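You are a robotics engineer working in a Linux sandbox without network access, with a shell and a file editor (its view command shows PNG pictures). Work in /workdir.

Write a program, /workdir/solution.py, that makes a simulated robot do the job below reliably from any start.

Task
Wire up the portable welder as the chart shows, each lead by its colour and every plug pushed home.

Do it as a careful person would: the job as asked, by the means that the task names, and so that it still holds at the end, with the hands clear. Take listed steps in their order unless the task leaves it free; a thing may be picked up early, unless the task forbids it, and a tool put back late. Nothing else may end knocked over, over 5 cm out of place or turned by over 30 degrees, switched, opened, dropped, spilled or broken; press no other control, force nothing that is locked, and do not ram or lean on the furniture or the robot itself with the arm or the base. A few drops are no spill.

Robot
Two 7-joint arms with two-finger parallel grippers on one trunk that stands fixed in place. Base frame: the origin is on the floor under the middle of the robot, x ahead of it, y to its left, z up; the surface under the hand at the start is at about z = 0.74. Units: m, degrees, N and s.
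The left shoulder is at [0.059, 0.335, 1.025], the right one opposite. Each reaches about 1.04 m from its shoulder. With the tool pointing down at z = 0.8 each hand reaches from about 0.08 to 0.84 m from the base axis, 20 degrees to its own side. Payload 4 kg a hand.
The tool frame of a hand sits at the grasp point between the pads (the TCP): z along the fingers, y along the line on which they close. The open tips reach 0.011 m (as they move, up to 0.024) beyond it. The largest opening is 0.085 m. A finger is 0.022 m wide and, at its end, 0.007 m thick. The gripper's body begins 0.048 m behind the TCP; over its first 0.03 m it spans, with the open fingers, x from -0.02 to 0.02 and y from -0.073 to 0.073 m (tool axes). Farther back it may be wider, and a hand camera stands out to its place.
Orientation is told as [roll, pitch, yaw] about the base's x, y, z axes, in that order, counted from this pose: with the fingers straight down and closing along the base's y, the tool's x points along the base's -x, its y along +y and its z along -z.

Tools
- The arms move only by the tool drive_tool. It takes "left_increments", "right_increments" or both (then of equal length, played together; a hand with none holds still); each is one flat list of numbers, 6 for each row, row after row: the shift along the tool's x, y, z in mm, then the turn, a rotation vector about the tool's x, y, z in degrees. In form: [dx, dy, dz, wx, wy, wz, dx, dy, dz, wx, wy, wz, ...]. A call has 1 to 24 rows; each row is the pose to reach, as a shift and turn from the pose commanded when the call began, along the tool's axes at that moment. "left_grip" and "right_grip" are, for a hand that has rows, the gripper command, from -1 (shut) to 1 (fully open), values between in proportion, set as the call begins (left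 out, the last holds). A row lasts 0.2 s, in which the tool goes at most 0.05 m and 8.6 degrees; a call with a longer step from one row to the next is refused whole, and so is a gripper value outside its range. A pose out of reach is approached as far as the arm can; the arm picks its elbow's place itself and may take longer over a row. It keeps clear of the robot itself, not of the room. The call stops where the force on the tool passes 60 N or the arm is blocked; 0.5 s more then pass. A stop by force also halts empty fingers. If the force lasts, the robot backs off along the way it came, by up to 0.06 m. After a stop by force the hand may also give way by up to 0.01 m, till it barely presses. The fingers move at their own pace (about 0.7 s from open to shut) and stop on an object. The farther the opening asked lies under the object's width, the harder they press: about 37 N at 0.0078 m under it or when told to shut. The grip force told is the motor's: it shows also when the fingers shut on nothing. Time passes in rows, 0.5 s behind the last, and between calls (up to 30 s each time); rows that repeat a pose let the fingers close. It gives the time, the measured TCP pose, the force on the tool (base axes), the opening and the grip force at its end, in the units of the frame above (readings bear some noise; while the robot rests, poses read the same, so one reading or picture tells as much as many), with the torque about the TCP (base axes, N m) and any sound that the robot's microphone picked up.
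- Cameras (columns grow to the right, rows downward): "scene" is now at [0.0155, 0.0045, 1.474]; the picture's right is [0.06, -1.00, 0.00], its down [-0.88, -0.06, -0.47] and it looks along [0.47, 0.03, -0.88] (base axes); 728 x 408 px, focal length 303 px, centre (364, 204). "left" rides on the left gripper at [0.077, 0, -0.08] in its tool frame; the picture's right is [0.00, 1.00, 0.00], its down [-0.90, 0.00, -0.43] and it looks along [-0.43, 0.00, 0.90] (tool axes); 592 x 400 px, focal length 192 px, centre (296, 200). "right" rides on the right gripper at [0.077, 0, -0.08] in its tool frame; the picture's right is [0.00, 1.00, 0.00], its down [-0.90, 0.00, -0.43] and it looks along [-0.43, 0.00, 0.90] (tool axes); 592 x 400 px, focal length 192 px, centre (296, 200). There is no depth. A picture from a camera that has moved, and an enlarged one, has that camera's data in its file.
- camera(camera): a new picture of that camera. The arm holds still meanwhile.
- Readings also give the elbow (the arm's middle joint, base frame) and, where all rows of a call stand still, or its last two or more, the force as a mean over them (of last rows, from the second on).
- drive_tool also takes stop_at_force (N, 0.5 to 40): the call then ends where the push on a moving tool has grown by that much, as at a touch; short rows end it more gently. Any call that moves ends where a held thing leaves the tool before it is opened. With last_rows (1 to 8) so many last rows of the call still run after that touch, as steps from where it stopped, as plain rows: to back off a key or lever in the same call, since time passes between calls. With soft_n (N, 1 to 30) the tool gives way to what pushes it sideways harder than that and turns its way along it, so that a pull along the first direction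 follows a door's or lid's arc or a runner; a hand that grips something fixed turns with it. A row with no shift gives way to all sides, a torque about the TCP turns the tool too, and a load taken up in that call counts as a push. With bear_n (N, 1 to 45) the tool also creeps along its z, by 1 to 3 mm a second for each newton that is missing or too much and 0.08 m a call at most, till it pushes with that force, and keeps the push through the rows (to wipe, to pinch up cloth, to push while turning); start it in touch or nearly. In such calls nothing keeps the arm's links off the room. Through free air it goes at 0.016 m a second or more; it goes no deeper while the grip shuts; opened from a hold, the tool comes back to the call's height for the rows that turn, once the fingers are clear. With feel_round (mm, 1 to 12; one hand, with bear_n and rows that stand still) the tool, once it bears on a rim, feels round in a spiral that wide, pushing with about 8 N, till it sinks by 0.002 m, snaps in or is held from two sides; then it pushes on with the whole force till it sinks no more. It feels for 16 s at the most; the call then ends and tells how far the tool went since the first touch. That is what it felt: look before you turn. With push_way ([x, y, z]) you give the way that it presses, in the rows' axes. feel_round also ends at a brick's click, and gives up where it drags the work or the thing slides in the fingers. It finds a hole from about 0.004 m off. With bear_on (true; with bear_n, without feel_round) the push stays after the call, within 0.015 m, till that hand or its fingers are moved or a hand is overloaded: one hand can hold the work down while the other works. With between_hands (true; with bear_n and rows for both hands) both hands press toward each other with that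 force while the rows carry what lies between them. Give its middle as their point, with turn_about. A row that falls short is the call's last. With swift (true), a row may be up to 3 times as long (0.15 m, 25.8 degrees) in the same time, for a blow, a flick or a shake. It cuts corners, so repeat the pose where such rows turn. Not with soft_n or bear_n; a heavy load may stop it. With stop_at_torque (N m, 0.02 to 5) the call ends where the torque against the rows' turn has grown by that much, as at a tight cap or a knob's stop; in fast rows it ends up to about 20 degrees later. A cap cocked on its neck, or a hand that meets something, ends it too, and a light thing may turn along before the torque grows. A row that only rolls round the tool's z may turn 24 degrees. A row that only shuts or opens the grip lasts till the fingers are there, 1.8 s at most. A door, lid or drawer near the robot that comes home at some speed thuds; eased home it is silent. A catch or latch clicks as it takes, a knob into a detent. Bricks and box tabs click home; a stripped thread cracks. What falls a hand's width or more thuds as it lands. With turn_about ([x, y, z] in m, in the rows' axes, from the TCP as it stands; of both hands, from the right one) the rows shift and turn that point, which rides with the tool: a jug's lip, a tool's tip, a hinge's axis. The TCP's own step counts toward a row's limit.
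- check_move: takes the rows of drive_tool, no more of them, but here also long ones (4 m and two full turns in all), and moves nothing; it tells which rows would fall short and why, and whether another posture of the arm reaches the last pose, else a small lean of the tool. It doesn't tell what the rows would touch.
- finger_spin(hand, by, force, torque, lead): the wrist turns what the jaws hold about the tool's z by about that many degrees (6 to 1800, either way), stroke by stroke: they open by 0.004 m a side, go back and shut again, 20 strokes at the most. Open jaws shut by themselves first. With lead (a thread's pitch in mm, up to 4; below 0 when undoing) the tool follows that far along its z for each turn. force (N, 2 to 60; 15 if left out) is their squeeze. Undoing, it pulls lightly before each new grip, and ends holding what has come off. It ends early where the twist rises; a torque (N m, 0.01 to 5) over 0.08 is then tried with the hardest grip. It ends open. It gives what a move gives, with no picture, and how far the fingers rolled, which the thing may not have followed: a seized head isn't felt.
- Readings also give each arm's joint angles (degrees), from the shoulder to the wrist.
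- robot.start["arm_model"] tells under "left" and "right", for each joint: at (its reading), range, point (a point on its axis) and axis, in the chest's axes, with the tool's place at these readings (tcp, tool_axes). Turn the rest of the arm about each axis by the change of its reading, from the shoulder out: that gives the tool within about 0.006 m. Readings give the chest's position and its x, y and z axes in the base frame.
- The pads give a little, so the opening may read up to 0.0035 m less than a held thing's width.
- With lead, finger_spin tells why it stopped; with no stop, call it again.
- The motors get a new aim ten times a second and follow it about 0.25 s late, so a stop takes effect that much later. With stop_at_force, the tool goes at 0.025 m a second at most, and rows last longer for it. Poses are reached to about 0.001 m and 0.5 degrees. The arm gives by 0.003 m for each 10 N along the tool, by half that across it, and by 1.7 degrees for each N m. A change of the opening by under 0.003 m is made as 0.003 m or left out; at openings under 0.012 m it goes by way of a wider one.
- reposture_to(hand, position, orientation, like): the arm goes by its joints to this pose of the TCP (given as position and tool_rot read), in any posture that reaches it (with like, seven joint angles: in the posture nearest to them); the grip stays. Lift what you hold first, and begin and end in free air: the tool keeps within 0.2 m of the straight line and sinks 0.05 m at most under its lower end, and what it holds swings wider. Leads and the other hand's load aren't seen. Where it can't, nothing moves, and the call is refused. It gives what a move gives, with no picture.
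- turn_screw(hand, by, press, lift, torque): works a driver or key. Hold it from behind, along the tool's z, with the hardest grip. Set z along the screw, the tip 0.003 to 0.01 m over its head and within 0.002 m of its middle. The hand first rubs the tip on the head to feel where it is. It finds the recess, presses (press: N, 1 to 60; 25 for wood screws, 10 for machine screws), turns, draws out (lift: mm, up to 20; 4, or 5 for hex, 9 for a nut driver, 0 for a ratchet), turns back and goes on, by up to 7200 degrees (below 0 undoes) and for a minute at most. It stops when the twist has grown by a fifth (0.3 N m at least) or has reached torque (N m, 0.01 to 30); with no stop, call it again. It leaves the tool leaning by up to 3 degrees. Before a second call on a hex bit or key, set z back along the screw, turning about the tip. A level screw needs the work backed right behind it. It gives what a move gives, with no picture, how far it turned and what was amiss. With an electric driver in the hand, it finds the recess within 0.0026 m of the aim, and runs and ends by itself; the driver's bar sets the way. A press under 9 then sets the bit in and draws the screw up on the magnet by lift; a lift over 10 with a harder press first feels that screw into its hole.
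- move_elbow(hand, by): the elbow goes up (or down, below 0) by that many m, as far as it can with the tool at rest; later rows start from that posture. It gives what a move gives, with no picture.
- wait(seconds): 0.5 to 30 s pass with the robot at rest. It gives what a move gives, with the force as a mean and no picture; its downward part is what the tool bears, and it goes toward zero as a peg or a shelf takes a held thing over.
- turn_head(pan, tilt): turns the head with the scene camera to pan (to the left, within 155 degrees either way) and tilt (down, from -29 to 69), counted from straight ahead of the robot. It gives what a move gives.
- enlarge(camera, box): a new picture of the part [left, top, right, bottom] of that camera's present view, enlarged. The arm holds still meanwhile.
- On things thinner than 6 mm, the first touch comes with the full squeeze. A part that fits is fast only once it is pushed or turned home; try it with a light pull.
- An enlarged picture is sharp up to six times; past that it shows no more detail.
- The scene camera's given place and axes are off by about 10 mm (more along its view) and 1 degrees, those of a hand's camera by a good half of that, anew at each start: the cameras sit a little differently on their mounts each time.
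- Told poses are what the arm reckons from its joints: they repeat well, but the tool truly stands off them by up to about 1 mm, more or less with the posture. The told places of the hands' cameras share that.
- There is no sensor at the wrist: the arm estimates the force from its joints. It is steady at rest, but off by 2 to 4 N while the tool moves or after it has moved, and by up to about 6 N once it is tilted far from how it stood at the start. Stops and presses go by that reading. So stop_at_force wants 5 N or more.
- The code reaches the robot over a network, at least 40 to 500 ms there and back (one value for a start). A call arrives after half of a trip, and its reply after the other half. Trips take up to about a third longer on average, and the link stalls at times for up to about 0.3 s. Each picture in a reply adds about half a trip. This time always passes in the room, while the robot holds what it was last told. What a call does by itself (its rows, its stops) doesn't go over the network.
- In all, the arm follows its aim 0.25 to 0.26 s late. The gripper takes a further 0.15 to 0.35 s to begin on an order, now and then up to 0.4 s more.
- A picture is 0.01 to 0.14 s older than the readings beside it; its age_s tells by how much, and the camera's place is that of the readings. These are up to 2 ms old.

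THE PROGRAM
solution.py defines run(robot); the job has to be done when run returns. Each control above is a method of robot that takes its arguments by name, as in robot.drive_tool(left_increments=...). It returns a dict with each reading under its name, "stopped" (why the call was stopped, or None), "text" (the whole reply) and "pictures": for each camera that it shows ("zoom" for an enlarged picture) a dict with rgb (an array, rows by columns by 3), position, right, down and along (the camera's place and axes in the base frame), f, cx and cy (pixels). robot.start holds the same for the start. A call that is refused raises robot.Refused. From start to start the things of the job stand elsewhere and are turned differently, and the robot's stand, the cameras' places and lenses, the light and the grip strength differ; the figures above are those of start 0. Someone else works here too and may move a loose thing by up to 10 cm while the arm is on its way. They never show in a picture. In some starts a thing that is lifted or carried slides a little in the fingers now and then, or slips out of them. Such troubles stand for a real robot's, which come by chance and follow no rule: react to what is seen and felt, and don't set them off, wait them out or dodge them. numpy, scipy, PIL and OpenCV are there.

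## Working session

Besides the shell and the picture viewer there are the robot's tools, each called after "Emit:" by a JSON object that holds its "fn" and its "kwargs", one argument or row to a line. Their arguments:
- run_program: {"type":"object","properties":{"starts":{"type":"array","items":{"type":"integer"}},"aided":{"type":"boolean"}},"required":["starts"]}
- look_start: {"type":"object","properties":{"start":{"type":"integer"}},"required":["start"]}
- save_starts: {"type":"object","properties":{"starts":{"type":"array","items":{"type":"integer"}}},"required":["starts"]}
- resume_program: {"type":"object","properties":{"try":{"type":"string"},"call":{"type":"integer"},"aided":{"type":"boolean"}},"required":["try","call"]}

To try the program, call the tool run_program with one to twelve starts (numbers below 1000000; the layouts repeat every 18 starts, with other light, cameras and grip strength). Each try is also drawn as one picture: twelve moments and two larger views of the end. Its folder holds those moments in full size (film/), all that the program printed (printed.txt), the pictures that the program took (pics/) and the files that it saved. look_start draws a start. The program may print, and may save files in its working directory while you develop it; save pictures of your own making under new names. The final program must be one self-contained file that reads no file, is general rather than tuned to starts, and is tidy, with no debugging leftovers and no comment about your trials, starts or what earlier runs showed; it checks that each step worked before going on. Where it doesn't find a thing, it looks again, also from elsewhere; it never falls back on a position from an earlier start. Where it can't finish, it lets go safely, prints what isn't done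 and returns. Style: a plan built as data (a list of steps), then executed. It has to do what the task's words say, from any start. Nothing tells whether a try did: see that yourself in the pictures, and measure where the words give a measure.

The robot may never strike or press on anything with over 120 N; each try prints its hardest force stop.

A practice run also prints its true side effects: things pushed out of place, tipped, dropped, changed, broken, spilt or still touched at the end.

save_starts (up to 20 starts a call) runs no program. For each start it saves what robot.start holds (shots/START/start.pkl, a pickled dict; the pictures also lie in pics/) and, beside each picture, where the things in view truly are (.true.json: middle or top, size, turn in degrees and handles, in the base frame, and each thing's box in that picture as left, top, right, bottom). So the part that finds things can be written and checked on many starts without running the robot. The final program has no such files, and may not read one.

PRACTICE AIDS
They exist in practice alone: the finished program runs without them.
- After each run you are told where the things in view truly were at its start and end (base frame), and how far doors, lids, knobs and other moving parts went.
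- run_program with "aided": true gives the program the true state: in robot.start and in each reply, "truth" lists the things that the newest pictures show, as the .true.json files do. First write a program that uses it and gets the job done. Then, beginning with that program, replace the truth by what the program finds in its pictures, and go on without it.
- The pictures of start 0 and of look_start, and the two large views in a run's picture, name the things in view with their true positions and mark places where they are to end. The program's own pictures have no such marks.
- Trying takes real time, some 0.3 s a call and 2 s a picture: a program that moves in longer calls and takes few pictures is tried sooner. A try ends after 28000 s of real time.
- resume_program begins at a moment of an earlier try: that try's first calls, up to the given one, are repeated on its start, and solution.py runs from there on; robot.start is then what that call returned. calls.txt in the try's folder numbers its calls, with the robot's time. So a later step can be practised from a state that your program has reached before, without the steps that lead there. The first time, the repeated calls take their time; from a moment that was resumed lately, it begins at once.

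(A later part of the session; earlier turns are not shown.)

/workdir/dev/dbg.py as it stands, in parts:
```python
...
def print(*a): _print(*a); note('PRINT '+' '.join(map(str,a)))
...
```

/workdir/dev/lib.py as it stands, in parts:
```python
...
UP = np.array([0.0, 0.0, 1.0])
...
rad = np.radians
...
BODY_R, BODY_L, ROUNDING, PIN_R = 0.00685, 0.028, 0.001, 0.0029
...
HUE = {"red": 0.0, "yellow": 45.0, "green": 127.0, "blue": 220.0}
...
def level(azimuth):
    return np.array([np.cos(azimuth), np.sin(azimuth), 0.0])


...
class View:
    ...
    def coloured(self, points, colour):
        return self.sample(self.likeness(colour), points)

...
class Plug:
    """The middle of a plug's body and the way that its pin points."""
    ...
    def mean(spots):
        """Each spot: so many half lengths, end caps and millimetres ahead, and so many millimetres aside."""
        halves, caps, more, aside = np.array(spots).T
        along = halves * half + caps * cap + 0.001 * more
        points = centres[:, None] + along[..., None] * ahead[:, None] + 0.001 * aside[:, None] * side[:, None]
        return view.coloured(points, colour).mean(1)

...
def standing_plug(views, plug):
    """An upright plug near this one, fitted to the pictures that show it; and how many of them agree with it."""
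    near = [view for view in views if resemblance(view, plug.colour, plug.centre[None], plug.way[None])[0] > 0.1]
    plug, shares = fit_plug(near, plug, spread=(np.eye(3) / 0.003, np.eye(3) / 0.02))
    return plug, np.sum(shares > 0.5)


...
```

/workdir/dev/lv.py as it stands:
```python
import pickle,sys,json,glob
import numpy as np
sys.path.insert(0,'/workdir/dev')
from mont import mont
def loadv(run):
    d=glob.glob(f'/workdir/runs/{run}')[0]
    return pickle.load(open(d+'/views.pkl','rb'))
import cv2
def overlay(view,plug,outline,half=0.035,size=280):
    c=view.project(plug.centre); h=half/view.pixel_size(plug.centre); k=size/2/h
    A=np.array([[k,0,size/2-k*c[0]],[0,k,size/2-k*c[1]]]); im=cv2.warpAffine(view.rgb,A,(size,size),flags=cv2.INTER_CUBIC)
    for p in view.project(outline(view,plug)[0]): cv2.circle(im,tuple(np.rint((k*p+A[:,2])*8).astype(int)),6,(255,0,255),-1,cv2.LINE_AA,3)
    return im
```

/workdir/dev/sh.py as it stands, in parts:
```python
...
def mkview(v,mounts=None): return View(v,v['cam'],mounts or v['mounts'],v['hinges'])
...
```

```bash
cd /workdir/dev; cat p4.py; cat dbg.py res.py x4.py x5.py
```

```text
# ---------------------------------------------------------------- planning

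def hand_balls(opening):
    """Balls that cover the hand in its tool frame: their middles and radii. The first 12 are the fingers."""
    w = opening / 2
    fours = [(0.007, w + 0.0035, 0.020, 0.004), (0.005, w + 0.0065, 0.009, 0.007), (0.005, w + 0.008, -0.004, 0.008),
             (0.008, w + 0.018, -0.022, 0.012), (0.005, w + 0.028, -0.043, 0.015), (0.004, 0.048, -0.066, 0.016)]
    balls = [(a * x, b * y, z, r) for x, y, z, r in fours for a in (-1, 1) for b in (-1, 1)]
    balls += [(x, b * y, z, r) for b in (-1, 1)
              for x, y, z, r in ((-0.04, 0.012, -0.102, 0.016), (-0.04, 0.012, -0.125, 0.016), (0.055, 0.025, -0.16, 0.025))]
    balls += [(0.075, 0, -0.095, 0.024), (0, 0, -0.09, 0.04)] + [(0, 0, z, 0.047) for z in (-0.13, -0.18, -0.23, -0.28)]
    return np.array(balls)[:, :3], np.array(balls)[:, 3]


def hand_room(bench, poses, opening, but=None):
    """The least gap, over the poses, between the hand and the things on the bench."""
    middles, radii = hand_balls(opening)
    points = np.array([position + middles @ axes.T for position, axes in poses])
    return min((bench.room(points, but) - radii).min(), (points[:, 12:, 2] - radii[12:]).min() - bench.table)


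def backed_off(pose, by):
    return pose[0] - by * pose[1][:, 2], pose[1]


def raised(pose, by):
    return pose[0] + by * UP, pose[1]


@dataclass
class Grasp:
    """How the open hand stands round a piece of a lead before it shuts.

    The piece is the plug or its cord, a length away from it, as it will lie between the shut pads.
    With a sense of -1 the piece's way points back along the lead.
    """
    plug: Plug
    piece: Plug
    style: tuple
    pose: tuple
    opening: float
    to_table: bool
    cost: float
    length: float = 0.0
    sense: int = 1


def grip_axes(way, slant, roll):
    """The tool's axes with the fingers at that angle to way, rolled round it from above; and the side they come to."""
    first, second = across(way)
    inward, slant = np.cos(rad(roll)) * second + np.sin(rad(roll)) * first, rad(slant)
    x, z = np.cos(slant) * inward - np.sin(slant) * way, np.sin(slant) * inward + np.cos(slant) * way
    return np.stack([x, np.cross(z, x), z], 1), inward


def make_grasp(bench, plug, style, piece=None, length=0.0, sense=1):
    """The grasp of that style on the plug or, just to pull it elsewhere, on a piece of the lead; None if it has no room.

    A style is the angle from the fingers to the piece's way, the roll round that way, the opening and the skew.
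    """
    slant, roll, opening, skew = style
    (piece, ahead), radius = (piece, 0.013) if piece else (plug, 0.007), CORD_R if length else BODY_R
    turned = Plug(plug.colour, piece.centre, turn(UP * rad(skew)) @ piece.way * sense)
    axes, inward = grip_axes(turned.way, slant, roll)
    tips = np.array([(a * PAD_HALF, b * (opening / 2 + 0.007), PAD_END) for a in (-1, 1) for b in (-1, 1)]) @ axes.T
    position = turned.at(ahead - tips[0] @ turned.way) + inward * (0.010 - tips[2] @ inward)
    sunk = bench.table + 0.0008 - (position + tips)[:, 2].min()
    lift = max(sunk, 0) / max(-inward[2], 0.05)
    if axes[2, 2] > -0.25 or abs(axes[2, 1]) > 0.8 or lift > 0.010 - 0.44 * radius:
        return None
    pose = (position - inward * lift, axes)
    room = hand_room(bench, [backed_off(pose, by) for by in (0, 0.015, 0.03, 0.06)], opening, None if length else plug)
    if room < 0.002:
        return None
    own = finely(bench.cords.get(plug.colour, []))
    cords = np.r_[bench.other_cords(plug.colour), own[np.linalg.norm(np.cross(own - piece.centre, piece.way), axis=1) > 0.008]]
    cords = np.abs((cords - pose[0]) @ axes - [0, 0, PAD_END - 0.02])
    caught = np.clip((np.array([PAD_HALF + 0.004, opening / 2 + 0.010, 0.024]) - cords).min(1) / 0.004, 0, 1)
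    cost = (abs(slant - 78) / 25 + np.degrees(abs(np.arcsin(axes[2, 1]))) / 30 + abs(0.03 - opening) * 60 + abs(skew) / 80
            + min(max(lift - 0.004, 0) * 500, 1.5) + max(0.01 - room, 0) * 150 + 3 * caught.max(initial=0)
            + 2 * sum(np.linalg.norm(piece.centre - place) < 0.008 for place in bench.failures))
    return Grasp(plug, turned, style, pose, opening, sunk > 0, cost, length, sense)


def best_grasps(grasps):
    return sorted((grasp for grasp in grasps if grasp), key=lambda grasp: grasp.cost)


def grasps_for(bench, plug):
    """The grasps in which the plug can be seen well and pushed home."""
    return best_grasps(make_grasp(bench, plug, style) for style in product((78, 70), ROLLS, (0.03, 0.022), (0,)))


def pinches_for(bench, plug, cord):
    """The grasps, on the plug or on its cord, that will do to pull it elsewhere.

    A hand that comes in low and askew needs less room beside a device; its pads then turn the piece to them.
    """
    pieces = [(0.0, plug)] + [(k * CORD_STEP, Plug(plug.colour, cord[k], unit(cord[k - 1] - cord[k + 1])))
                              for k in range(5, min(len(cord) - 1, 36), 2)]
    (middle, yaw), grasps = bench.row(), []
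    for (length, piece), sense in product(pieces, (1, -1)):
        styles = list(product((90, 70, 50), ROLLS, (0.03,) if length else (0.03, 0.022), (0,)))
        styles += [(slant, 0, (0.018 if length else 0.028) + 0.012 * abs(np.tan(rad(skew))), skew)
                   for skew in (25, -25, 40, -40, 52, -52) for slant in (60, 45)]
        for grasp in best_grasps(make_grasp(bench, plug, style, piece, length, sense) for style in styles)[:1 if length else 3]:
            grasp.cost += 0.5 * bool(length) + 30 * length + 40 * max((piece.centre - middle) @ level(yaw), 0)
            grasps.append(grasp)
    return best_grasps(grasps)


def upright(way):
    """The least turn that points way straight down."""
    return unit(np.cross(way, -UP)) * np.arccos(np.clip(-way[2], -1, 1))


def holding(held, centre, axes):
    """The tool's pose with these axes that has the held plug's middle at centre."""
    return centre - axes @ held.centre, axes


def closing_poses(held, start, end):
    """From the lookout to a pose over the socket: the plug comes in from the front and rights itself on the way."""
    axes = start[1] @ turn(Rot.from_matrix(start[1].T @ end[1]).as_rotvec() / 2)
    centre = held.carried_to(end).centre - 0.03 * unit(end[1][:, 2] * [1, 1, 0])
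    centre[2] = (centre[2] + held.carried_to(start).centre[2]) / 2
    return [holding(held, centre, axes), end]


def carry_poses(bench, start, held, socket, pin, style):
    """The way from start to a lookout before the socket, and three more poses from there until the plug is home.

    A style is the azimuth in which the fingers point at the end, the whole turns added, how late the hand
    pitches and the extra height. At the lookout the hand is still tipped down, which keeps the wrist off the trunk.
    """
    heading, turns, late, extra = style
    place, stood = bench.sockets[socket], turn(upright(start[1] @ held.way)) @ start[1]
    yaw = (heading - np.arctan2(stood[1, 2], stood[0, 2]) + np.pi) % (2 * np.pi) - np.pi
    yaw -= turns * 2 * np.pi * np.sign(yaw)
    pitch = Rot.from_matrix(turn(rad(30) * level(heading - yaw + np.pi / 2)) @ stood @ start[1].T).as_rotvec()
    begin, over = held.carried_to(start).centre, place + UP * (BODY_L / 2 + pin + 0.025)
    lookout = over - 0.06 * level(heading) + 0.05 * np.sign(begin[1] - place[1]) * level(heading + np.pi / 2)
    lookout[2] = max(lookout[2], bench.table + 0.10) + extra / 2
    poses = [holding(held, begin + t * (lookout - begin) + UP * extra * np.sin(np.pi * t),
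                     turn(UP * yaw * t) @ turn(pitch * t ** late) @ start[1]) for t in np.linspace(0, 1, 15)[1:]]
    over, home = (holding(held, centre, turn(UP * yaw) @ stood) for centre in (over, place + UP * BODY_L / 2))
    return poses + closing_poses(held, poses[-1], over) + [home]


def carry_options(bench, start, held, socket, pin):
    """The ways to the socket on which the hand and the plug meet nothing: a list of (cost, poses)."""
    options = []
    for offset, whole, late in product((0, 12, -12, 24, -24, 38, -38, 55, -55, 70, -70), (0, 1), (1, 4)):
        for extra in (0.0, 0.04, 0.09):
            poses = carry_poses(bench, start, held, socket, pin, (bench.yaws[socket[0]] + rad(offset), whole, late, extra))
            room = hand_room(bench, [backed_off(poses[-1], by) for by in (0, 0.02, 0.05)], 0.024)
            if room < 0.001:
                break
            tips = np.array([held.carried_to(pose).at(BODY_L / 2 + pin) for pose in poses[:-1]])
            if min(hand_room(bench, poses[2:-1], 0.014), bench.room(tips).min()) > 0.012:
                options.append((abs(offset) / 60 + 1.5 * whole + 8 * extra + max(0.004 - room, 0) * 200, [start] + poses))
                break
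    return options


def laying_points(centres, ways, length):
    """Where a cord is held, that far from a plug: with the plug hanging over its place, and with it laid there."""
    return (centres - ways * min(length, 0.03) + UP * (0.035 + 0.85 * length),
            centres - ways * min(length, 0.03 + 0.3 * length) + UP * 0.7 * max(length - 0.06, 0))


def laying_poses(bench, grasp, centre, way):
    """Lift what is gripped till the plug hangs over its new place, and lay that down."""
    held = grasp.piece.seen_from(grasp.pose)
    slope = rad(np.clip(600 * (grasp.length - 0.04), 0, 50))
    axes, _ = grip_axes((np.cos(slope) * way - np.sin(slope) * UP) * grasp.sense, grasp.style[0], 0)
    over, end = laying_points(centre, way, grasp.length)
    drawn = grasp.piece.centre - 0.025 * grasp.pose[1][:, 2]
    lifted = drawn + 0.2 * (over - drawn)
    lifted[2] = max(drawn[2], over[2])
    spin = Rot.from_matrix(axes @ grasp.pose[1].T).as_rotvec()
    poses = [holding(held, drawn, grasp.pose[1])]
    poses += [holding(held, lifted + t * (over - lifted), turn(spin * t) @ grasp.pose[1]) for t in np.linspace(0, 1, 6)]
    last = holding(held, end, axes)
    last = raised(last, max(bench.table + 0.003 - PAD_END * axes[2, 2] + PAD_HALF * abs(axes[2, 0]) - last[0][2], 0))
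    return poses + [raised(last, 0.01), last]


def laying_options(bench, grasp):
    """The ways to bring the plug, by that grasp, to a free place before the devices: a list of (cost, poses)."""
    plug, length, (middle, yaw) = grasp.plug, grasp.length, bench.row()
    out, aside, azimuth = np.array(list(product(np.arange(0.10, 0.181, 0.016), np.arange(-0.24, 0.25, 0.02), rad(np.arange(0, 360, 30))))).T
    centres = middle + UP * BODY_R - np.outer(out, level(yaw)) + np.outer(aside, level(yaw + np.pi / 2))
    ways = np.array([level(yaw + angle) for angle in azimuth])
    spots = centres[:, None] + np.array([-0.02, 0, 0.02])[:, None] * ways[:, None]
    others = [other.at(np.arange(-0.06, 0.045, 0.01)) for other in bench.loose if other is not plug]
    gap = cdist(spots.reshape(-1, 3), np.concatenate([bench.other_cords(plug.colour)] + others)).min(1, initial=1).reshape(-1, 3).min(1)
    cramped = np.maximum(0.08 + 0.15 * length - bench.device_room(spots).min(1), 0)
    swing = np.arccos(np.clip(ways @ grasp.piece.way * grasp.sense, -1, 1))
    travel = np.linalg.norm(centres - plug.centre, axis=1)
    idle = (travel < 0.025) & (ways @ plug.way > 0.8)
    costs = (25 * np.maximum(0.045 - gap, 0) + 150 * np.maximum(0.03 - gap, 0) + 70 * cramped
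             + 1.5 * np.maximum(np.cos(azimuth), 0) + 10 * travel + 0.6 * swing + 3 * idle)
    holds = np.array(laying_points(centres, ways, length))
    costs[(middle - holds[1]) @ level(yaw) > 0.19] = np.inf
    for socket in (socket for socket, colour in bench.filled.items() if colour == plug.colour):
        spans = holds - bench.sockets[socket] - UP * (BODY_L + BOOT_L)
        taut = np.linalg.norm(spans, axis=-1).max(0) > 0.8 * (CORD_L - length) - 0.02
        costs += np.where(taut, np.inf, (1 - (unit(spans[1] * [1, 1, 0]) * ways).sum(1)) * min(0.3 + 7 * length, 1))
    options = []
    for k in np.argsort(costs)[:60]:
        if np.isfinite(costs[k]) and len(options) < 8:
            poses = laying_poses(bench, grasp, centres[k], ways[k])
            if min(hand_room(bench, poses, 0.014, plug), hand_room(bench, poses[-1:], 0.03, plug)) > 0.002:
                options.append((costs[k], poses))
    return options


def strain(arm, bench, postures, routes):
    """Follow routes of equal length, each from its own posture. Gives a cost for each, infinite where one fails."""
    positions, axes = (np.array([[pose[k] for pose in route] for route in routes]) for k in (0, 1))
    q, cost, other = postures, np.zeros(len(routes)), arm.shoulder[:2] * [1, -1]
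    for step in range(positions.shape[1]):
        last, (q, miss, joints) = q, arm.chain.solve(q, positions[:, step], axes[:, step], rounds=4)
        limbs = np.concatenate([np.linspace(joints[:, a], joints[:, b], 4, axis=1) for a, b in ((2, 3), (3, 5), (5, 6))], 1)
        gaps = [np.linalg.norm(limbs[..., :2], axis=-1) - 0.08, bench.room(limbs) - 0.06, limbs[..., 2] - bench.table - 0.06,
                np.linalg.norm(limbs[..., :2] - other, axis=-1) - 0.12]
        gap, margin = np.min(gaps, axis=(0, 2)), arm.chain.margin(q)
        here = (np.maximum(18 - margin, 0) / 8 + np.maximum(0.05 - gap, 0) * 30
                + np.maximum(np.degrees(np.abs(q - last)).max(1) - 45, 0) / 20 + np.maximum(1.15 - joints[:, 3, 2], 0) * 5)
        cost = np.maximum(cost, np.where((miss > 0.003) | (margin < 3) | (gap < 0), np.inf, here))
    return cost


def entry_pose(arm, bench, grasp):
    """High over the plug, or as near to that as the arm easily reaches: there it may change its posture."""
    position, axes = backed_off(grasp.pose, 0.06)
    position = np.array([min(position[0], bench.middle("welder")[0] - 0.05), position[1], bench.table + 0.32])
    away = (position - arm.shoulder) * [1, 1, 0]
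    position -= unit(away) * max(np.linalg.norm(away) - 0.56, 0)
    return position, turn(upright(axes[:, 2])) @ axes


def postures_at(arm, pose):
    """A few elbow-up postures in which the arm reaches the pose."""
    bearing = arm.side * np.degrees(np.arctan2(*(pose[0] - arm.shoulder)[1::-1]))
    seeds = rad([[-bearing - swivel / 2, 25, swivel, 90, 0, 70, roll]
                 for swivel in (-110, -75, -40, 0, 40, 75, 110) for roll in (-120, 0, 120)])
    q, miss, _ = arm.chain.solve(seeds, *pose)
    kept = []
    for posture in q[(miss < 0.001) & (arm.chain.margin(q) > 5)]:
        if all(np.abs(posture - other).max() > rad(15) for other in kept):
            kept.append(posture)
    return kept


@dataclass
class Route:
    """One arm's whole way with one plug, from the entry pose on: to a socket or, with none, to a better place."""
    cost: float
    arm: object
    posture: np.ndarray
    entry: tuple
    grasp: Grasp
    socket: tuple
    picking: list
    carrying: list


def routes_for(arms, bench, grasp, socket, options, cost=0.0):
    routes = []
    for arm in arms:
        entry = entry_pose(arm, bench, grasp)
        picking = between(entry, backed_off(grasp.pose, 0.06), 0.15, 90) + [grasp.pose]
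        tried = [Route(cost + grasp.cost + more, arm, posture, entry, grasp, socket, picking, poses)
                 for posture in postures_at(arm, entry) for more, poses in options]
        if tried:
            strains = strain(arm, bench, np.array([r.posture for r in tried]), [picking + r.carrying for r in tried])
            for route, more in zip(tried, strains):
                route.cost += more
            routes += [route for route in tried if np.isfinite(route.cost)]
    return routes


def plugging_routes(arms, bench, plugs, sockets, pin):
    """The routes that take one of the plugs to one of the sockets. A plug close to a device had better go first."""
    routes = []
    for plug in plugs:
        cramped = sum(max(0.08 - bench.device_room(other.centre), 0) for other in plugs if other is not plug)
        for grasp, socket in product(grasps_for(bench, plug)[:2], sockets):
            options = carry_options(bench, raised(grasp.pose, LIFT), plug.seen_from(grasp.pose), socket, pin)
            distance = np.linalg.norm(bench.sockets[socket] - plug.centre)
            routes += routes_for(arms, bench, grasp, socket, options, 8 * distance + 120 * cramped)
    return routes


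def fetching_routes(arms, bench, plugs):
    routes = []
    for plug in plugs:
        cord = min(bench.cords[plug.colour], key=lambda points: np.linalg.norm(points[0] - plug.centre))
        choices = (routes_for(arms, bench, grasp, None, laying_options(bench, grasp)) for grasp in pinches_for(bench, plug, cord)[:16])
        routes += sum(islice(filter(None, choices), 5), [])
    return routes


import pickle as _pk, sys as _sys, traceback as _tb
_V=[];_SH=[];_LOG=open('log.txt','w');_RIG=[]
_look=Rig.look
def _look2(self,camera,point,focal):
    got={}
    class _R:
        def __getattr__(_,k): return getattr(rb,k)
        def enlarge(_,**k): got['r']=rb.enlarge(**k); return got['r']
    rb=self.robot; self.robot=_R()
    try: v=_look(self,camera,point,focal)
    finally: self.robot=rb
    v.number=len(_V)
    _V.append(dict(rgb=v.rgb,cam=camera,f=v.f,cx=v.centre[0]+.5,cy=v.centre[1]+.5,position=v.told[0],right=v.told[1][:,0],down=v.told[1][:,1],along=v.told[1][:,2],hinges=v.hinges,point=np.array(point),by=_sys._getframe(1).f_code.co_name,t=self.state['time_s'],mounts={k:m.copy() for k,m in self.mounts.items()},state={k:x for k,x in self.state.items() if k not in('pictures','arm_model','text')},seat={k:a.seat for k,a in self.arms.items()},bench=_bench(),truth=got['r'].get('truth')))
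    return v
Rig.look=_look2
_JOB=[]
_ji=Job.__init__
def _ji2(self,robot): _ji(self,robot); _JOB.append(self)
Job.__init__=_ji2
def _bench():
    b=_JOB[-1].bench if _JOB else None
    return b and dict(table=b.table,sockets=dict(b.sockets),yaws=dict(b.yaws),filled=dict(b.filled),loose=[(p.colour,p.centre,p.way) for p in b.loose])
def _f(x):
    if isinstance(x,np.ndarray) and x.ndim: return '['+' '.join(_f(y) for y in x)+']'
    if isinstance(x,(float,np.floating,np.ndarray)): return ('%.3f' if abs(x)<1 else '%.1f' if abs(x)<30 else '%.0f')%x
    return str(x)
def note(tag,show=None,peek=None,**k):
    if peek:
        r=peek.rig; p=peek.pose[0]+peek.pose[1]@[-0.02,0,0.022]; tag+=f' #{len(_V)}'
        r.look(peek.name,p,420); r.look('left' if peek.name=='right' else 'right',p,1150)
    if show:
        v,p=show; _V[v.number].setdefault('show',[]).append((tag,p and (p.colour,p.centre,p.way))); tag+=f' #{v.number}'
    _LOG.write(f"{_JOB[-1].rig.state['time_s']:.0f} {tag} "+' '.join(f'{a}={_f(b)}' for a,b in k.items())+'\n'); _LOG.flush()
_print=print
def print(*a): _print(*a); note('PRINT '+' '.join(map(str,a)))
_run=run
def run(robot):
    try: _run(robot)
    except Exception: _LOG.write(_tb.format_exc()); raise
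    finally: _pk.dump(_V,open('views.pkl','wb')); _LOG.flush()
_CL=open('calls.log','w'); _call=Rig.call; _N=[0]
def _call2(self,tool,**k):
    hand=k.get('hand') or ('left' if 'left_increments' in k else 'right'); a=self.arms[hand]; p0,R0=a.pose
    st=_call(self,tool,**k); s=self.state; fr=_sys._getframe(1); names=[]
    while fr and len(names)<5: names.append(fr.f_code.co_name); fr=fr.f_back
    by=[n for n in names if n not in('move','go','shift','reposture')][0]
    inc=np.array(k.get(hand+'_increments',[0]*6)).reshape(-1,6)
    _CL.write(f"{s['time_s']:.1f} {by} {tool[:5]} {hand[0]} n{len(inc)} cmd={_f(np.round(R0@inc[-1,:3],1))} got={_f(np.round(1000*(a.pose[0]-p0),1))} F={s[hand+'_ft_force']} T={s[hand+'_wrist_torque']} w={1000*s[hand+'_gripper_width']:.1f} p={_f(a.pose[0])} q={_f(np.degrees(a.joints))} {s.get('heard','')} {(st or '')[:90]}\n".replace('00 ',' ').replace('00]',']')); _CL.flush()
    return st
Rig.call=_call2


# practice harness: rebuild the job's state from a saved survey, for resume_program
def revive(robot,name,k,survey=True):
    V=_pk.load(open(f'/workdir/runs/{name}/views.pkl','rb')); i=[i for i,v in enumerate(V) if v['by']=='survey' and v['cam']=='scene'][k]
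    now=robot.start
    class P:
        start=_pk.load(open(f"/workdir/shots/{int(name.split('start')[1])%18}/start.pkl",'rb'))
        def __getattr__(s,a): return getattr(robot,a)
    job=Job(P()); rig=job.rig; rig.mounts.update(V[i]['mounts'])
    for h,a in rig.arms.items(): a.seat=V[i]['seat'][h]
    rig.state=robot.wait(seconds=0.5); rig.scene=robot.camera(camera='scene')['pictures']['scene']
    b0=V[i]['bench']; job.bench=Bench(b0['table'],dict(b0['sockets']),dict(b0['yaws'])); job.bench.filled=dict(b0['filled'])
    job.chart={'blue':(0,'lens'),'yellow':(1,'battery'),'green':(2,'earth'),'red':(3,'stylus')}
    if survey: job.survey()
    return job
def _run(robot):
    t=robot.start['time_s']
    name,colour=('028_start2','green') if t>400 else ('028_start17','yellow')
    V=_pk.load(open(f'/workdir/runs/{name}/views.pkl','rb')); S=[v['t'] for v in V if v['by']=='survey' and v['cam']=='scene']
    job=revive(robot,name,int(np.argmin(np.abs(np.array(S)-t))))
    job.follow(job.choose_route(colour,[s for s in job.sockets_of(colour) if s not in job.bench.filled],0))
    job.survey()
    print(job.bench.proud)
def _run(robot):
    t=robot.start['time_s']
    name=min([('028_start17',574),('031_start7',647),('028_start2',668)],key=lambda a:abs(a[1]-t))[0]
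    job=revive(robot,name,-1)
    for s,p in job.bench.sockets.items():
        for cam in job.rig.mounts: job.rig.look(cam,p+0.01*UP,2000)
```

```bash
cd /workdir/dev; cat off.py t40.py t41.py lg.py mv.py; sed -n 280,312p p1.py; ls ../runs | tail -30; diff old6/p5.py p5.py
```

```text
# offline helpers: bench + arms from a saved survey
import sys,time
from sh import *
class FakeArm:
    def __init__(s,st,name):
        s.name,s.side=name,SIDE[name]; s.chain=Chain(st['arm_model'][name],np.array(st['chest position'])); s.shoulder=s.chain.points[1]
def survey_of(name,k,refind=False):
    V=loadv(name); S=[i for i,v in enumerate(V) if v['by']=='survey' and v['cam']=='scene']; i=S[int(k)]
    views=[mkview(v) for v in V[i:i+3]]; b0=V[i]['bench']; b=Bench(b0['table'],dict(b0['sockets']),dict(b0['yaws'])); b.filled=dict(b0['filled'])
    if refind:
        for d in BLOCKS:
            t=time.time(); old=b.middle(d),b.yaws[d]
            if find_again(views,b,d) or time.time()-t>0.8: print('   ',name,k,d,'moved',(1000*(b.middle(d)-old[0])).round(1),np.degrees(b.yaws[d]-old[1]).round(1),f'{time.time()-t:.1f}s')
    for colour in HUE:
        seated=[b.seated(s,colour) for s,o in b.filled.items() if o==colour]
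        loose=find_plugs(views,colour,b.table,seated)[:2-len(seated)] if len(seated)<2 else []
        b.loose+=loose; b.cords[colour]=[trace_cord(views,p,b.table) for p in seated+loose]
    st=pickle.load(open(f"../shots/{int(name.split('start')[1])%18}/start.pkl",'rb'))
    return views,b,[FakeArm(st,h) for h in HANDS],len(S)
# proud height from the survey views
from off import *
import glob
allv=[]
for d in sorted(glob.glob('/workdir/runs/02[78]*'))+sorted(glob.glob('/workdir/runs/03*')):
    name=d.split('/')[-1]
    V=loadv(name); S=[i for i,v in enumerate(V) if v['by']=='survey' and v['cam']=='scene']
    i=S[-1]; b0=V[i]['bench']; views=[mkview(v) for v in V[i:i+3]]; out=[]
    for s in sorted(b0['filled']):
        p=b0['sockets'][s]; c=b0['filled'][s]
        plug,n=standing_plug(views,Plug(c,p+UP*BODY_L/2,-UP)); dz=1000*(plug.centre[2]-p[2]-BODY_L/2)
        dz0=1000*(plug.centre[2]-b0['table']-SOCKET_HEIGHT[s[0]]-BODY_L/2)
        out.append(f"{s[0][:3]}{s[1]} {dz:4.1f}/{dz0:4.1f}({n})")
    print(name[1:3],name[9:].ljust(2),' '.join(out))
from off import *
ims=[];tags=[]
for name,k in (('032_start7',2),('033_start17',1),('033_start17',2),('034_start2',2)):
    V=loadv(name); Z=[v for v in V if v['by']=='_run']
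    for v in Z[3*k:3*k+3]:
        w=mkview(v); c=w.project(v['point']); im=v['rgb']; h=int(0.045/w.pixel_size(v['point']))
        M=np.float32([[190/h,0,190-c[0]*190/h],[0,190/h,190-c[1]*190/h]]); im=cv2.warpAffine(im,M,(380,380),flags=cv2.INTER_CUBIC)
        if v['cam']!='scene': im=np.ascontiguousarray(im[::-1,::-1]) if w.pose()[1][2,1]>0 else im
        ims.append(im); tags.append(f"{name} wel{k} {v['cam']}")
mont(ims,cols=6,scale=0.7,tags=tags)
# lg.py RUN [full]: short log
import sys,glob,re
for d in sorted(glob.glob(f'/workdir/runs/{sys.argv[1]}'+('' if 'start' in sys.argv[1] else '*'))):
    print('==',d.split('/')[-1])
    for l in open(d+'/log.txt'):
        t=l.split()
        if len(sys.argv)>2:
            if re.search(sys.argv[2],l): print(l.rstrip()[:190])
        elif len(t)>1 and t[1] not in('bench','chart','expect','carried','socket','held','close','grip','touch','hole','plugs'): print(l.rstrip()[:170])
# mv.py cols scale RUN:n,n RUN:n ...
from sh import *
ims=[];tags=[]
for a in sys.argv[3:]:
    name,sel=a.split(':'); V=loadv(name)
    for n in [n for a in sel.split(',') for n in range(int(a.split('-')[0]),int(a.split('-')[-1])+1) if n<len(V)]:
        ims.append(drawn(V[n])); tags.append(f"{name[4:]} {n} {V[n]['by']} {V[n]['t']:.0f}")
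mont(ims,cols=int(sys.argv[1]),scale=float(sys.argv[2]),tags=tags)
        dx, dy = (grid - centre)[..., 0], (grid - centre)[..., 1]
        radius = np.hypot(dx, dy) + 1e-9
        radial, energy = (gx * dx[..., None] + gy * dy[..., None]) / radius[..., None], gx * gx + gy * gy + 1e-12
        weight = ((radius > bands[0][0]) & (radius < bands[-1][1]))[..., None] * (radial ** 2 / energy) ** sharpness
        xx, xy, yy = (weight * gy * gy).sum(-1), -(weight * gx * gy).sum(-1), (weight * gx * gx).sum(-1)
        normal = np.array([[xx.sum(), xy.sum()], [xy.sum(), yy.sum()]]) + 1e-12 * np.eye(2)
        centre[:2] += np.linalg.solve(normal, [(xx * dx + xy * dy).sum(), (xy * dx + yy * dy).sum()])
    bins = (radius / 0.0004).astype(int)
    sizes = np.maximum(np.bincount(bins.ravel()), 1)
    profile = np.stack([np.bincount(bins.ravel(), radial[..., k].ravel()) / sizes for k in range(3)], -1)
    rings = [(radius > inner) & (radius < outer) for inner, outer in bands]
    shares = [(profile[bins[ring]] ** 2).sum() / energy[ring].sum() for ring in rings]
    return centre if min(shares) > 0.2 and np.mean(shares) > 0.43 else None


def find_sockets(view, centre, half_x, half_y, count=14):
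    found = (ring_centre(view, guess) for guess in ring_peaks(view, centre, half_x, half_y, count))
    return [place for place in found if place is not None]


def socket_row(places):
    """Four of the places that stand in a line at the welder's pitch, from left to right, or None."""
    for first in places:
        for last in places:
            if first[1] > last[1] and abs(np.linalg.norm(last - first) / (3 * SOCKET_PITCH) - 1) < 0.12:
                wanted = np.linspace(first, last, 4)
                row = np.array([min(places, key=lambda p: np.linalg.norm(p - w)) for w in wanted])
                if np.abs(row - wanted).max() < 0.003:
                    return row
    return None


def adjust(mounts, points, sightings):
023_start12
023_start14
023_start15
023_start16
023_start2
023_start5
023_start6
023_start8
023_start9
024_start1
025_start8
026_start15
027_start12
027_start15
027_start2
027_start9
028_start14
028_start17
028_start2
028_start6
028_start7
029_start2
030_start2
031_start11
031_start17
031_start4
031_start7
032_start7
033_start17
034_start2
17a18,21
>         if self.bench:
>             self.withdraw(arm)
>             if arm.pose[0][2] < self.bench.table + CLEAR - 0.1:
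>                 raise Trouble(f"the {arm.name} hand can't rise from the bench")
121a126,137
>     def wiring_plan(self):
>         """The steps that connect the leads.
> 
>         A lead between two close sockets throws its slack over the welder, where it would get under
>         the plugs that follow. So its device's end goes in first and its welder's end last.
>         """
>         leads = {colour: self.sockets_of(colour) for colour in self.lead_order()}
>         slack = [colour for colour, (a, b) in leads.items() if np.linalg.norm(self.bench.sockets[a] - self.bench.sockets[b]) < 0.42 * CORD_L]
>         return ([("connect", colour, leads[colour][1:]) for colour in slack]
>                 + [("connect", colour, leads[colour]) for colour in leads if colour not in slack]
>                 + [("connect", colour, leads[colour]) for colour in sorted(slack, key=lambda c: -PIN_L[self.chart[c][1]])])
> 
128,129c144,145
<     def connect(self, colour):
<         """Put both plugs of the lead into their sockets, looking over the bench after each move."""
---
>     def connect(self, colour, wanted):
>         """Put the lead's plugs into those sockets, looking over the bench after each move."""
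134c150
<             sockets = [socket for socket in self.sockets_of(colour) if socket not in self.bench.filled]
---
>             sockets = [socket for socket in wanted if socket not in self.bench.filled]
157c173
<         stuck = [plug for plug in plugs if len(sockets) == 2 and attempt < 3 and self.bench.device_room(plug.centre) < 0.06
---
>         stuck = [plug for plug in plugs if len(plugs) == 2 and attempt < 3 and self.bench.device_room(plug.centre) < 0.06
376c392,397
<                     self.press_firmly(arm, tip, PUSH + 18)
---
>                     self.press(arm, tip, PUSH + 18, soft_n=3, rest=10)
>                     for _ in range(4):
>                         if not self.rig.snapped and arm.reading("ft_force")[2] < 52:
>                             arm.shift(-0.001 * UP, rest=4)
>                             note("harder", F=arm.reading("ft_force"), heard=self.rig.heard.split())
>                     self.press(arm, tip, 2, soft_n=3, rest=6)
392,395c413,418
<         """Take the empty hand back and up, out from among the cords."""
<         position, axes = backed_off(arm.pose, 0.02)
<         high = np.r_[position[:2], max(position[2], self.bench.table + 0.30)]
<         arm.move((position, axes), (high, turn(upright(axes[:, 2]) / 2) @ axes), step=0.025)
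---
>         """Take the empty hand up, out from among the cords; first back, where the trunk leaves room for that."""
>         for back, tipped in product((0.02, 0.0), (0.5, 1.0, 0.0)):
>             position, axes = backed_off(arm.pose, back)
>             poses = (position, axes), (np.r_[position[:2], self.bench.table + CLEAR], turn(tipped * upright(axes[:, 2])) @ axes)
>             if arm.pose[0][2] < self.bench.table + CLEAR - 0.04 and (arm.can_go(*poses) or not back):
>                 arm.move(*poses, step=0.025)
422c445
<         for colour in job.lead_order() * 2:
---
>         for _, colour, sockets in job.wiring_plan() * 2:
424c447
<                 job.connect(colour)
---
>                 job.connect(colour, sockets)
```

```bash
cd /workdir/dev; cat sh.py; cat > t42.py <<'E'
from off import *
def trapped(views,place,own,radii=(0.005,0.0095)):
    az=rad(np.arange(0,360,10)); out=np.array([level(a) for a in az]); along=np.cross(UP,out)
    res=[]
    for colour in HUE:
        if colour==own: continue
        for r in radii:
          for bend in (0,15,-15):
            t=np.array([[-0.016,-0.013,-0.010,-0.007],[0.007,0.010,0.013,0.016]])
            pts=place+UP*0.0018+out[:,None,None]*(r-bend*t[...,None]**2)+along[:,None,None]*t[...,None]
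            s=np.array([v.coloured(pts,colour).mean(-1) for v in views]) # view, az, side
            s=np.sort(s,0); s=(s[-1]+s[-2])/2
            sc=s.mean(-1)
            res.append((sc.max(),colour,r,bend,int(np.degrees(az[sc.argmax()]).round()),s[sc.argmax()].round(2)))
    return sorted(res,key=lambda r:-r[0])
for name in ('032_start7','033_start17','034_start2'):
    V=loadv(name); Z=[v for v in V if v['by']=='_run']; b=Z[0]['bench']
    for k,(s,p) in enumerate(b['sockets'].items()):
        views=[mkview(v) for v in Z[3*k:3*k+3]]; c=b['filled'][s]
        r=trapped(views,p,c)
        plug,n=standing_plug(views,Plug(c,p+UP*BODY_L/2,-UP))
        a=[x for x in r if x[2]<0.006][0]; bb=[x for x in r if x[2]>0.006][0]
        print(name,s,c,f"dz {1000*(plug.centre[2]-p[2]-BODY_L/2):.1f} ({n})",f"in {a[0]:.2f}",a[1],a[3:],f"out {bb[0]:.2f}",bb[1],bb[4])
E
python3 t42.py
```

```text
# usage: sh.py RUN numbers(a-b,c) cols scale  -> views with overlays
from lv import *
exec(open('/workdir/dev/lib.py').read())
PIN=dict(red=.03,green=.03,blue=.0095,yellow=.0095)
def mkview(v,mounts=None): return View(v,v['cam'],mounts or v['mounts'],v['hinges'])
def pose_of(v,mounts=None):
    seat=v['seat'][v['cam']]; w=mkview(v,mounts); P,R=set_right(w.told,w.hinges,w.mounts[v['cam']][6:]); axes=R@seat[1].T; return P-axes@seat[0],axes
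def drawn(v):
    w=mkview(v); im=v['rgb'].copy()
    for tag,p in v.get('show',[]):
        if p:
            for q in w.project(outline(w,p[1][None],p[2][None],plug_shape(PIN[p[0]] if tag=='held' else None))[0][0]): cv2.circle(im,tuple(np.rint(q*8).astype(int)),10,(255,0,255),-1,cv2.LINE_AA,3)
    if v['by']=='survey' and 0:
        pass
    return im
if __name__=='__main__':
    V=loadv(sys.argv[1]); ns=[n for a in sys.argv[2].split(',') for n in range(int(a.split('-')[0]),int(a.split('-')[-1])+1) if n<len(V)]
    mont([drawn(V[n]) for n in ns],cols=int(sys.argv[3]),scale=float(sys.argv[4]),tags=[f"{n} {V[n]['by']}" for n in ns])
032_start7 ('welder', 0) blue dz -0.3 (3) in 0.50 yellow (15, 350, array([0.5, 0.5], dtype=float32)) out 0.44 red 0
032_start7 ('welder', 1) yellow dz -0.3 (3) in 0.62 red (15, 250, array([1.  , 0.25], dtype=float32)) out 0.69 red 210
032_start7 ('welder', 2) green dz 2.5 (3) in 0.86 red (0, 10, array([0.88, 0.84], dtype=float32)) out 0.69 red 0
032_start7 ('welder', 3) red dz 0.1 (3) in 0.50 green (-15, 0, array([0.5, 0.5], dtype=float32)) out 0.50 green 10
032_start7 ('battery', 0) yellow dz 1.9 (3) in 0.50 blue (0, 350, array([0.5, 0.5], dtype=float32)) out 0.50 blue 170
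032_start7 ('lens', 0) blue dz 0.2 (3) in 0.19 red (-15, 190, array([0.  , 0.38], dtype=float32)) out 0.46 red 220
032_start7 ('stylus', 0) red dz 1.4 (3) in 0.00 yellow (0, 0, array([0., 0.], dtype=float32)) out 0.00 yellow 0
032_start7 ('earth', 0) green dz -0.8 (3) in 0.06 red (-15, 110, array([0.  , 0.12], dtype=float32)) out 0.12 red 120
033_start17 ('welder', 0) blue dz -1.7 (1) in 0.49 yellow (-15, 0, array([0.49, 0.5 ], dtype=float32)) out 0.50 yellow 10
033_start17 ('welder', 1) yellow dz -0.4 (3) in 0.58 blue (0, 30, array([0.66, 0.5 ], dtype=float32)) out 0.69 blue 10
033_start17 ('welder', 2) green dz -0.1 (3) in 0.72 blue (15, 180, array([0.5 , 0.94], dtype=float32)) out 0.56 red 340
033_start17 ('welder', 3) red dz 1.1 (2) in 0.44 blue (0, 190, array([0.38, 0.5 ], dtype=float32)) out 0.50 yellow 20
033_start17 ('battery', 0) yellow dz -0.5 (3) in 0.00 red (0, 0, array([0., 0.], dtype=float32)) out 0.00 red 0
033_start17 ('lens', 0) blue dz -1.6 (3) in 0.00 red (0, 0, array([0., 0.], dtype=float32)) out 0.00 red 0
033_start17 ('stylus', 0) red dz 0.4 (3) in 0.00 yellow (0, 0, array([0., 0.], dtype=float32)) out 0.00 yellow 0
033_start17 ('earth', 0) green dz -0.8 (3) in 0.25 red (0, 130, array([0. , 0.5], dtype=float32)) out 0.50 red 170
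034_start2 ('welder', 0) blue dz -1.1 (1) in 0.50 red (0, 180, array([0.5, 0.5], dtype=float32)) out 0.50 yellow 350
034_start2 ('welder', 1) yellow dz 0.8 (1) in 0.63 red (0, 170, array([0.87, 0.39], dtype=float32)) out 0.50 blue 0
034_start2 ('welder', 2) green dz 1.3 (3) in 0.71 red (-15, 320, array([0.95, 0.46], dtype=float32)) out 0.70 red 350
034_start2 ('welder', 3) red dz -0.4 (2) in 0.56 green (-15, 160, array([0.75, 0.38], dtype=float32)) out 0.51 green 160
034_start2 ('battery', 0) yellow dz 0.1 (3) in 0.00 red (0, 0, array([0., 0.], dtype=float32)) out 0.00 red 0
034_start2 ('lens', 0) blue dz -0.2 (2) in 0.95 yellow (15, 180, array([1.  , 0.89], dtype=float32)) out 0.82 yellow 160
034_start2 ('stylus', 0) red dz -0.2 (3) in 0.50 green (-15, 180, array([0.59, 0.42], dtype=float32)) out 0.93 green 180
034_start2 ('earth', 0) green dz 1.2 (3) in 0.12 red (0, 330, array([0.  , 0.25], dtype=float32)) out 0.19 red 350
```

```bash
cd /workdir/dev; python3 t41.py; python3 lg.py 028_start17 'seated|press|route'; python3 lg.py 028_start2 'seated|route'
```

```text
== 028_start17
87 route arm=right socket=('welder', 3) style=[78 0.000 0.022 0.000] s=0.000 at=[0.373 0.250 0.747] gcost=0.480 cost=3.4 tried=1
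117 press n=26 heard=['snap'] went=[-1.7 -1.3 -35] F=[4.8 -3.9 1.7] st=): it sank and bears again, or is held fro
125 press n=34 heard=['snap'] went=[0.411 -0.026 -1.0] F=[0.400 -5.3 33] st=
126 press n=2 heard=['snap'] went=[-0.307 -0.484 0.512] F=[6.3 -3.4 2.2] st=
126 seated top=4.3 width=6.7
147 route arm=left socket=('stylus', 0) style=[78 0.000 0.030 0.000] s=0.000 at=[0.341 0.176 0.749] gcost=0.000 cost=2.9 tried=1
173 press n=26 heard=['snap'] went=[-0.705 -2.7 -33] F=[0.700 3.7 2.3] st=: it sank and bears again, or is held from
180 press n=34 heard=['snap'] went=[0.083 -0.604 -1.1] F=[-3.3 7.8 34] st=
182 press n=2 heard=['snap'] went=[-0.488 0.800 0.703] F=[3.0 3.1 2.7] st=
182 seated top=4.4 width=6.7
208 route arm=right socket=('welder', 0) style=[78 0.000 0.022 0.000] s=0.000 at=[0.384 0.021 0.747] gcost=1.5 cost=3.8 tried=1
238 press n=26 heard=['snap'] went=[0.306 -1.2 -17.0] F=[5.6 -4.2 2.4] st=): it sank and bears again, or is held fro
245 press n=34 heard=['snap'] went=[0.715 1.4 -1.1] F=[3.1 -6.0 35] st=
247 press n=2 heard=['snap'] went=[-0.713 -1.6 0.618] F=[6.3 -1.9 1.3] st=
247 seated top=4.1 width=6.5
268 route arm=right socket=('lens', 0) style=[78 0.000 0.030 0.000] s=0.000 at=[0.335 0.005 0.749] gcost=0.948 cost=4.4 tried=1
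294 press n=26 heard=['snap'] went=[0.311 -0.806 -16.6] F=[4.6 -3.8 2.7] st=): it sank and bears again, or is held fro
301 press n=34 heard=['snap'] went=[1.1 1.5 -0.918] F=[3.6 -6.3 33] st=
303 press n=2 heard=['snap'] went=[-1.9 -2.6 0.617] F=[6.5 -1.3 1.6] st=
303 seated top=4.4 width=6.0
328 route arm=right socket=('welder', 1) style=[78 0.000 0.022 0.000] s=0.000 at=[0.291 0.155 0.747] gcost=0.545 cost=2.4 tried=1
355 press n=26 heard=[] went=[-0.790 -2.6 -11.8] F=[5.8 -2.6 2.7] st=): it sank and bears again, or is held fro
358 press n=26 heard=[] went=[-0.996 -0.111 -1.1] F=[4.6 -4.5 25.8] st=
359 press n=2 heard=[] went=[1.9 -0.276 2.1] F=[8.7 -1.2 2.2] st=
368 press n=34 heard=[] went=[0.109 0.887 -2.0] F=[1.2 -5.4 34] st=
369 press n=2 heard=[] went=[-1.2 -2.1 0.810] F=[5.7 -0.500 1.6] st=
372 press n=44 heard=['snap'] went=[-3.3 0.580 -2.8] F=[-0.600 -5.0 43] st=
374 press n=2 heard=['snap'] went=[0.191 -3.0 1.2] F=[5.8 0.300 1.6] st=
374 seated top=1.2 width=7.7
395 route arm=right socket=('battery', 0) style=[78 0.000 0.030 0.000] s=0.000 at=[0.260 0.162 0.747] gcost=0.067 cost=3.0 tried=1
421 press n=26 heard=['snap'] went=[-2.0 -1.8 -13.7] F=[3.9 -2.7 3.0] st=): it sank and bears again, or is held fro
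428 press n=34 heard=['snap'] went=[1.1 1.5 -1.0] F=[3.1 -5.1 33] st=
430 press n=2 heard=['snap'] went=[-1.2 -3.0 0.407] F=[5.9 0.900 3.8] st=
430 seated top=4.5 width=6.5
454 route arm=left socket=('earth', 0) style=[78 0.000 0.030 0.000] s=0.000 at=[0.308 -0.015 0.747] gcost=0.448 cost=2.7 tried=1
481 press n=26 heard=['snap'] went=[-0.712 -1.2 -34] F=[0.000 5.2 0.800] st=: it sank and bears again, or is held from
488 press n=34 heard=['snap'] went=[0.194 -0.100 -1.4] F=[-2.9 7.4 34] st=
490 press n=2 heard=['snap'] went=[-0.897 0.800 1.0] F=[2.0 2.4 2.7] st=
490 seated top=4.6 width=6.5
516 route arm=right socket=('welder', 2) style=[70 0.000 0.030 0.000] s=0.000 at=[0.372 -0.110 0.747] gcost=0.320 cost=2.4 tried=1
548 press n=26 heard=[] went=[0.530 -1.3 -33] F=[4.0 -1.8 2.4] st=): it sank and bears again, or is held fro
551 press n=26 heard=['snap'] went=[-0.295 -0.202 -3.4] F=[2.4 -4.7 25.0] st=
553 press n=2 heard=['snap'] went=[1.4 0.114 1.1] F=[6.2 -0.300 2.6] st=
560 press n=34 heard=['snap'] went=[-0.391 -0.220 -1.2] F=[3.2 -6.3 32] st=
562 press n=2 heard=['snap'] went=[-0.606 -0.885 0.811] F=[7.3 -2.1 1.2] st=
562 seated top=4.5 width=6.5
== 028_start2
98 route arm=right socket=None style=[60 0.000 0.033 52] s=0.066 at=[0.393 -0.101 0.742] gcost=6.1 cost=7.3 tried=1
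142 route arm=right socket=None style=[60 0.000 0.043 -52] s=0.000 at=[0.282 0.005 0.748] gcost=2.5 cost=3.5 tried=1
180 route arm=right socket=('welder', 0) style=[70 0.000 0.030 0.000] s=0.000 at=[0.295 0.033 0.747] gcost=0.320 cost=1.9 tried=1
219 seated top=3.7 width=6.8
240 route arm=right socket=('lens', 0) style=[70 0.000 0.030 0.000] s=0.000 at=[0.261 -0.035 0.747] gcost=0.320 cost=3.0 tried=1
275 seated top=3.5 width=6.8
301 route arm=right socket=('welder', 3) style=[78 -8.0 0.022 0.000] s=0.000 at=[0.374 0.088 0.746] gcost=2.7 cost=4.7 tried=1
339 seated top=4.5 width=6.4
360 route arm=left socket=('stylus', 0) style=[78 0.000 0.030 0.000] s=0.000 at=[0.336 0.048 0.749] gcost=0.000 cost=2.6 tried=1
394 seated top=4.7 width=6.4
421 route arm=left socket=('earth', 0) style=[78 0.000 0.022 0.000] s=0.000 at=[0.295 -0.101 0.748] gcost=0.642 cost=3.2 tried=1
459 seated top=4.8 width=6.8
480 route arm=right socket=('welder', 2) style=[78 0.000 0.030 0.000] s=0.000 at=[0.364 -0.206 0.747] gcost=1.2 cost=4.1 tried=1
526 seated top=1.1 width=8.1
552 route arm=right socket=('welder', 1) style=[78 0.000 0.030 0.000] s=0.000 at=[0.296 0.101 0.746] gcost=0.434 cost=2.6 tried=1
591 seated top=3.7 width=7.2
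613 route arm=right socket=('battery', 0) style=[78 0.000 0.030 0.000] s=0.000 at=[0.265 0.086 0.747] gcost=0.000 cost=2.7 tried=1
655 seated top=4.2 width=6.8
```

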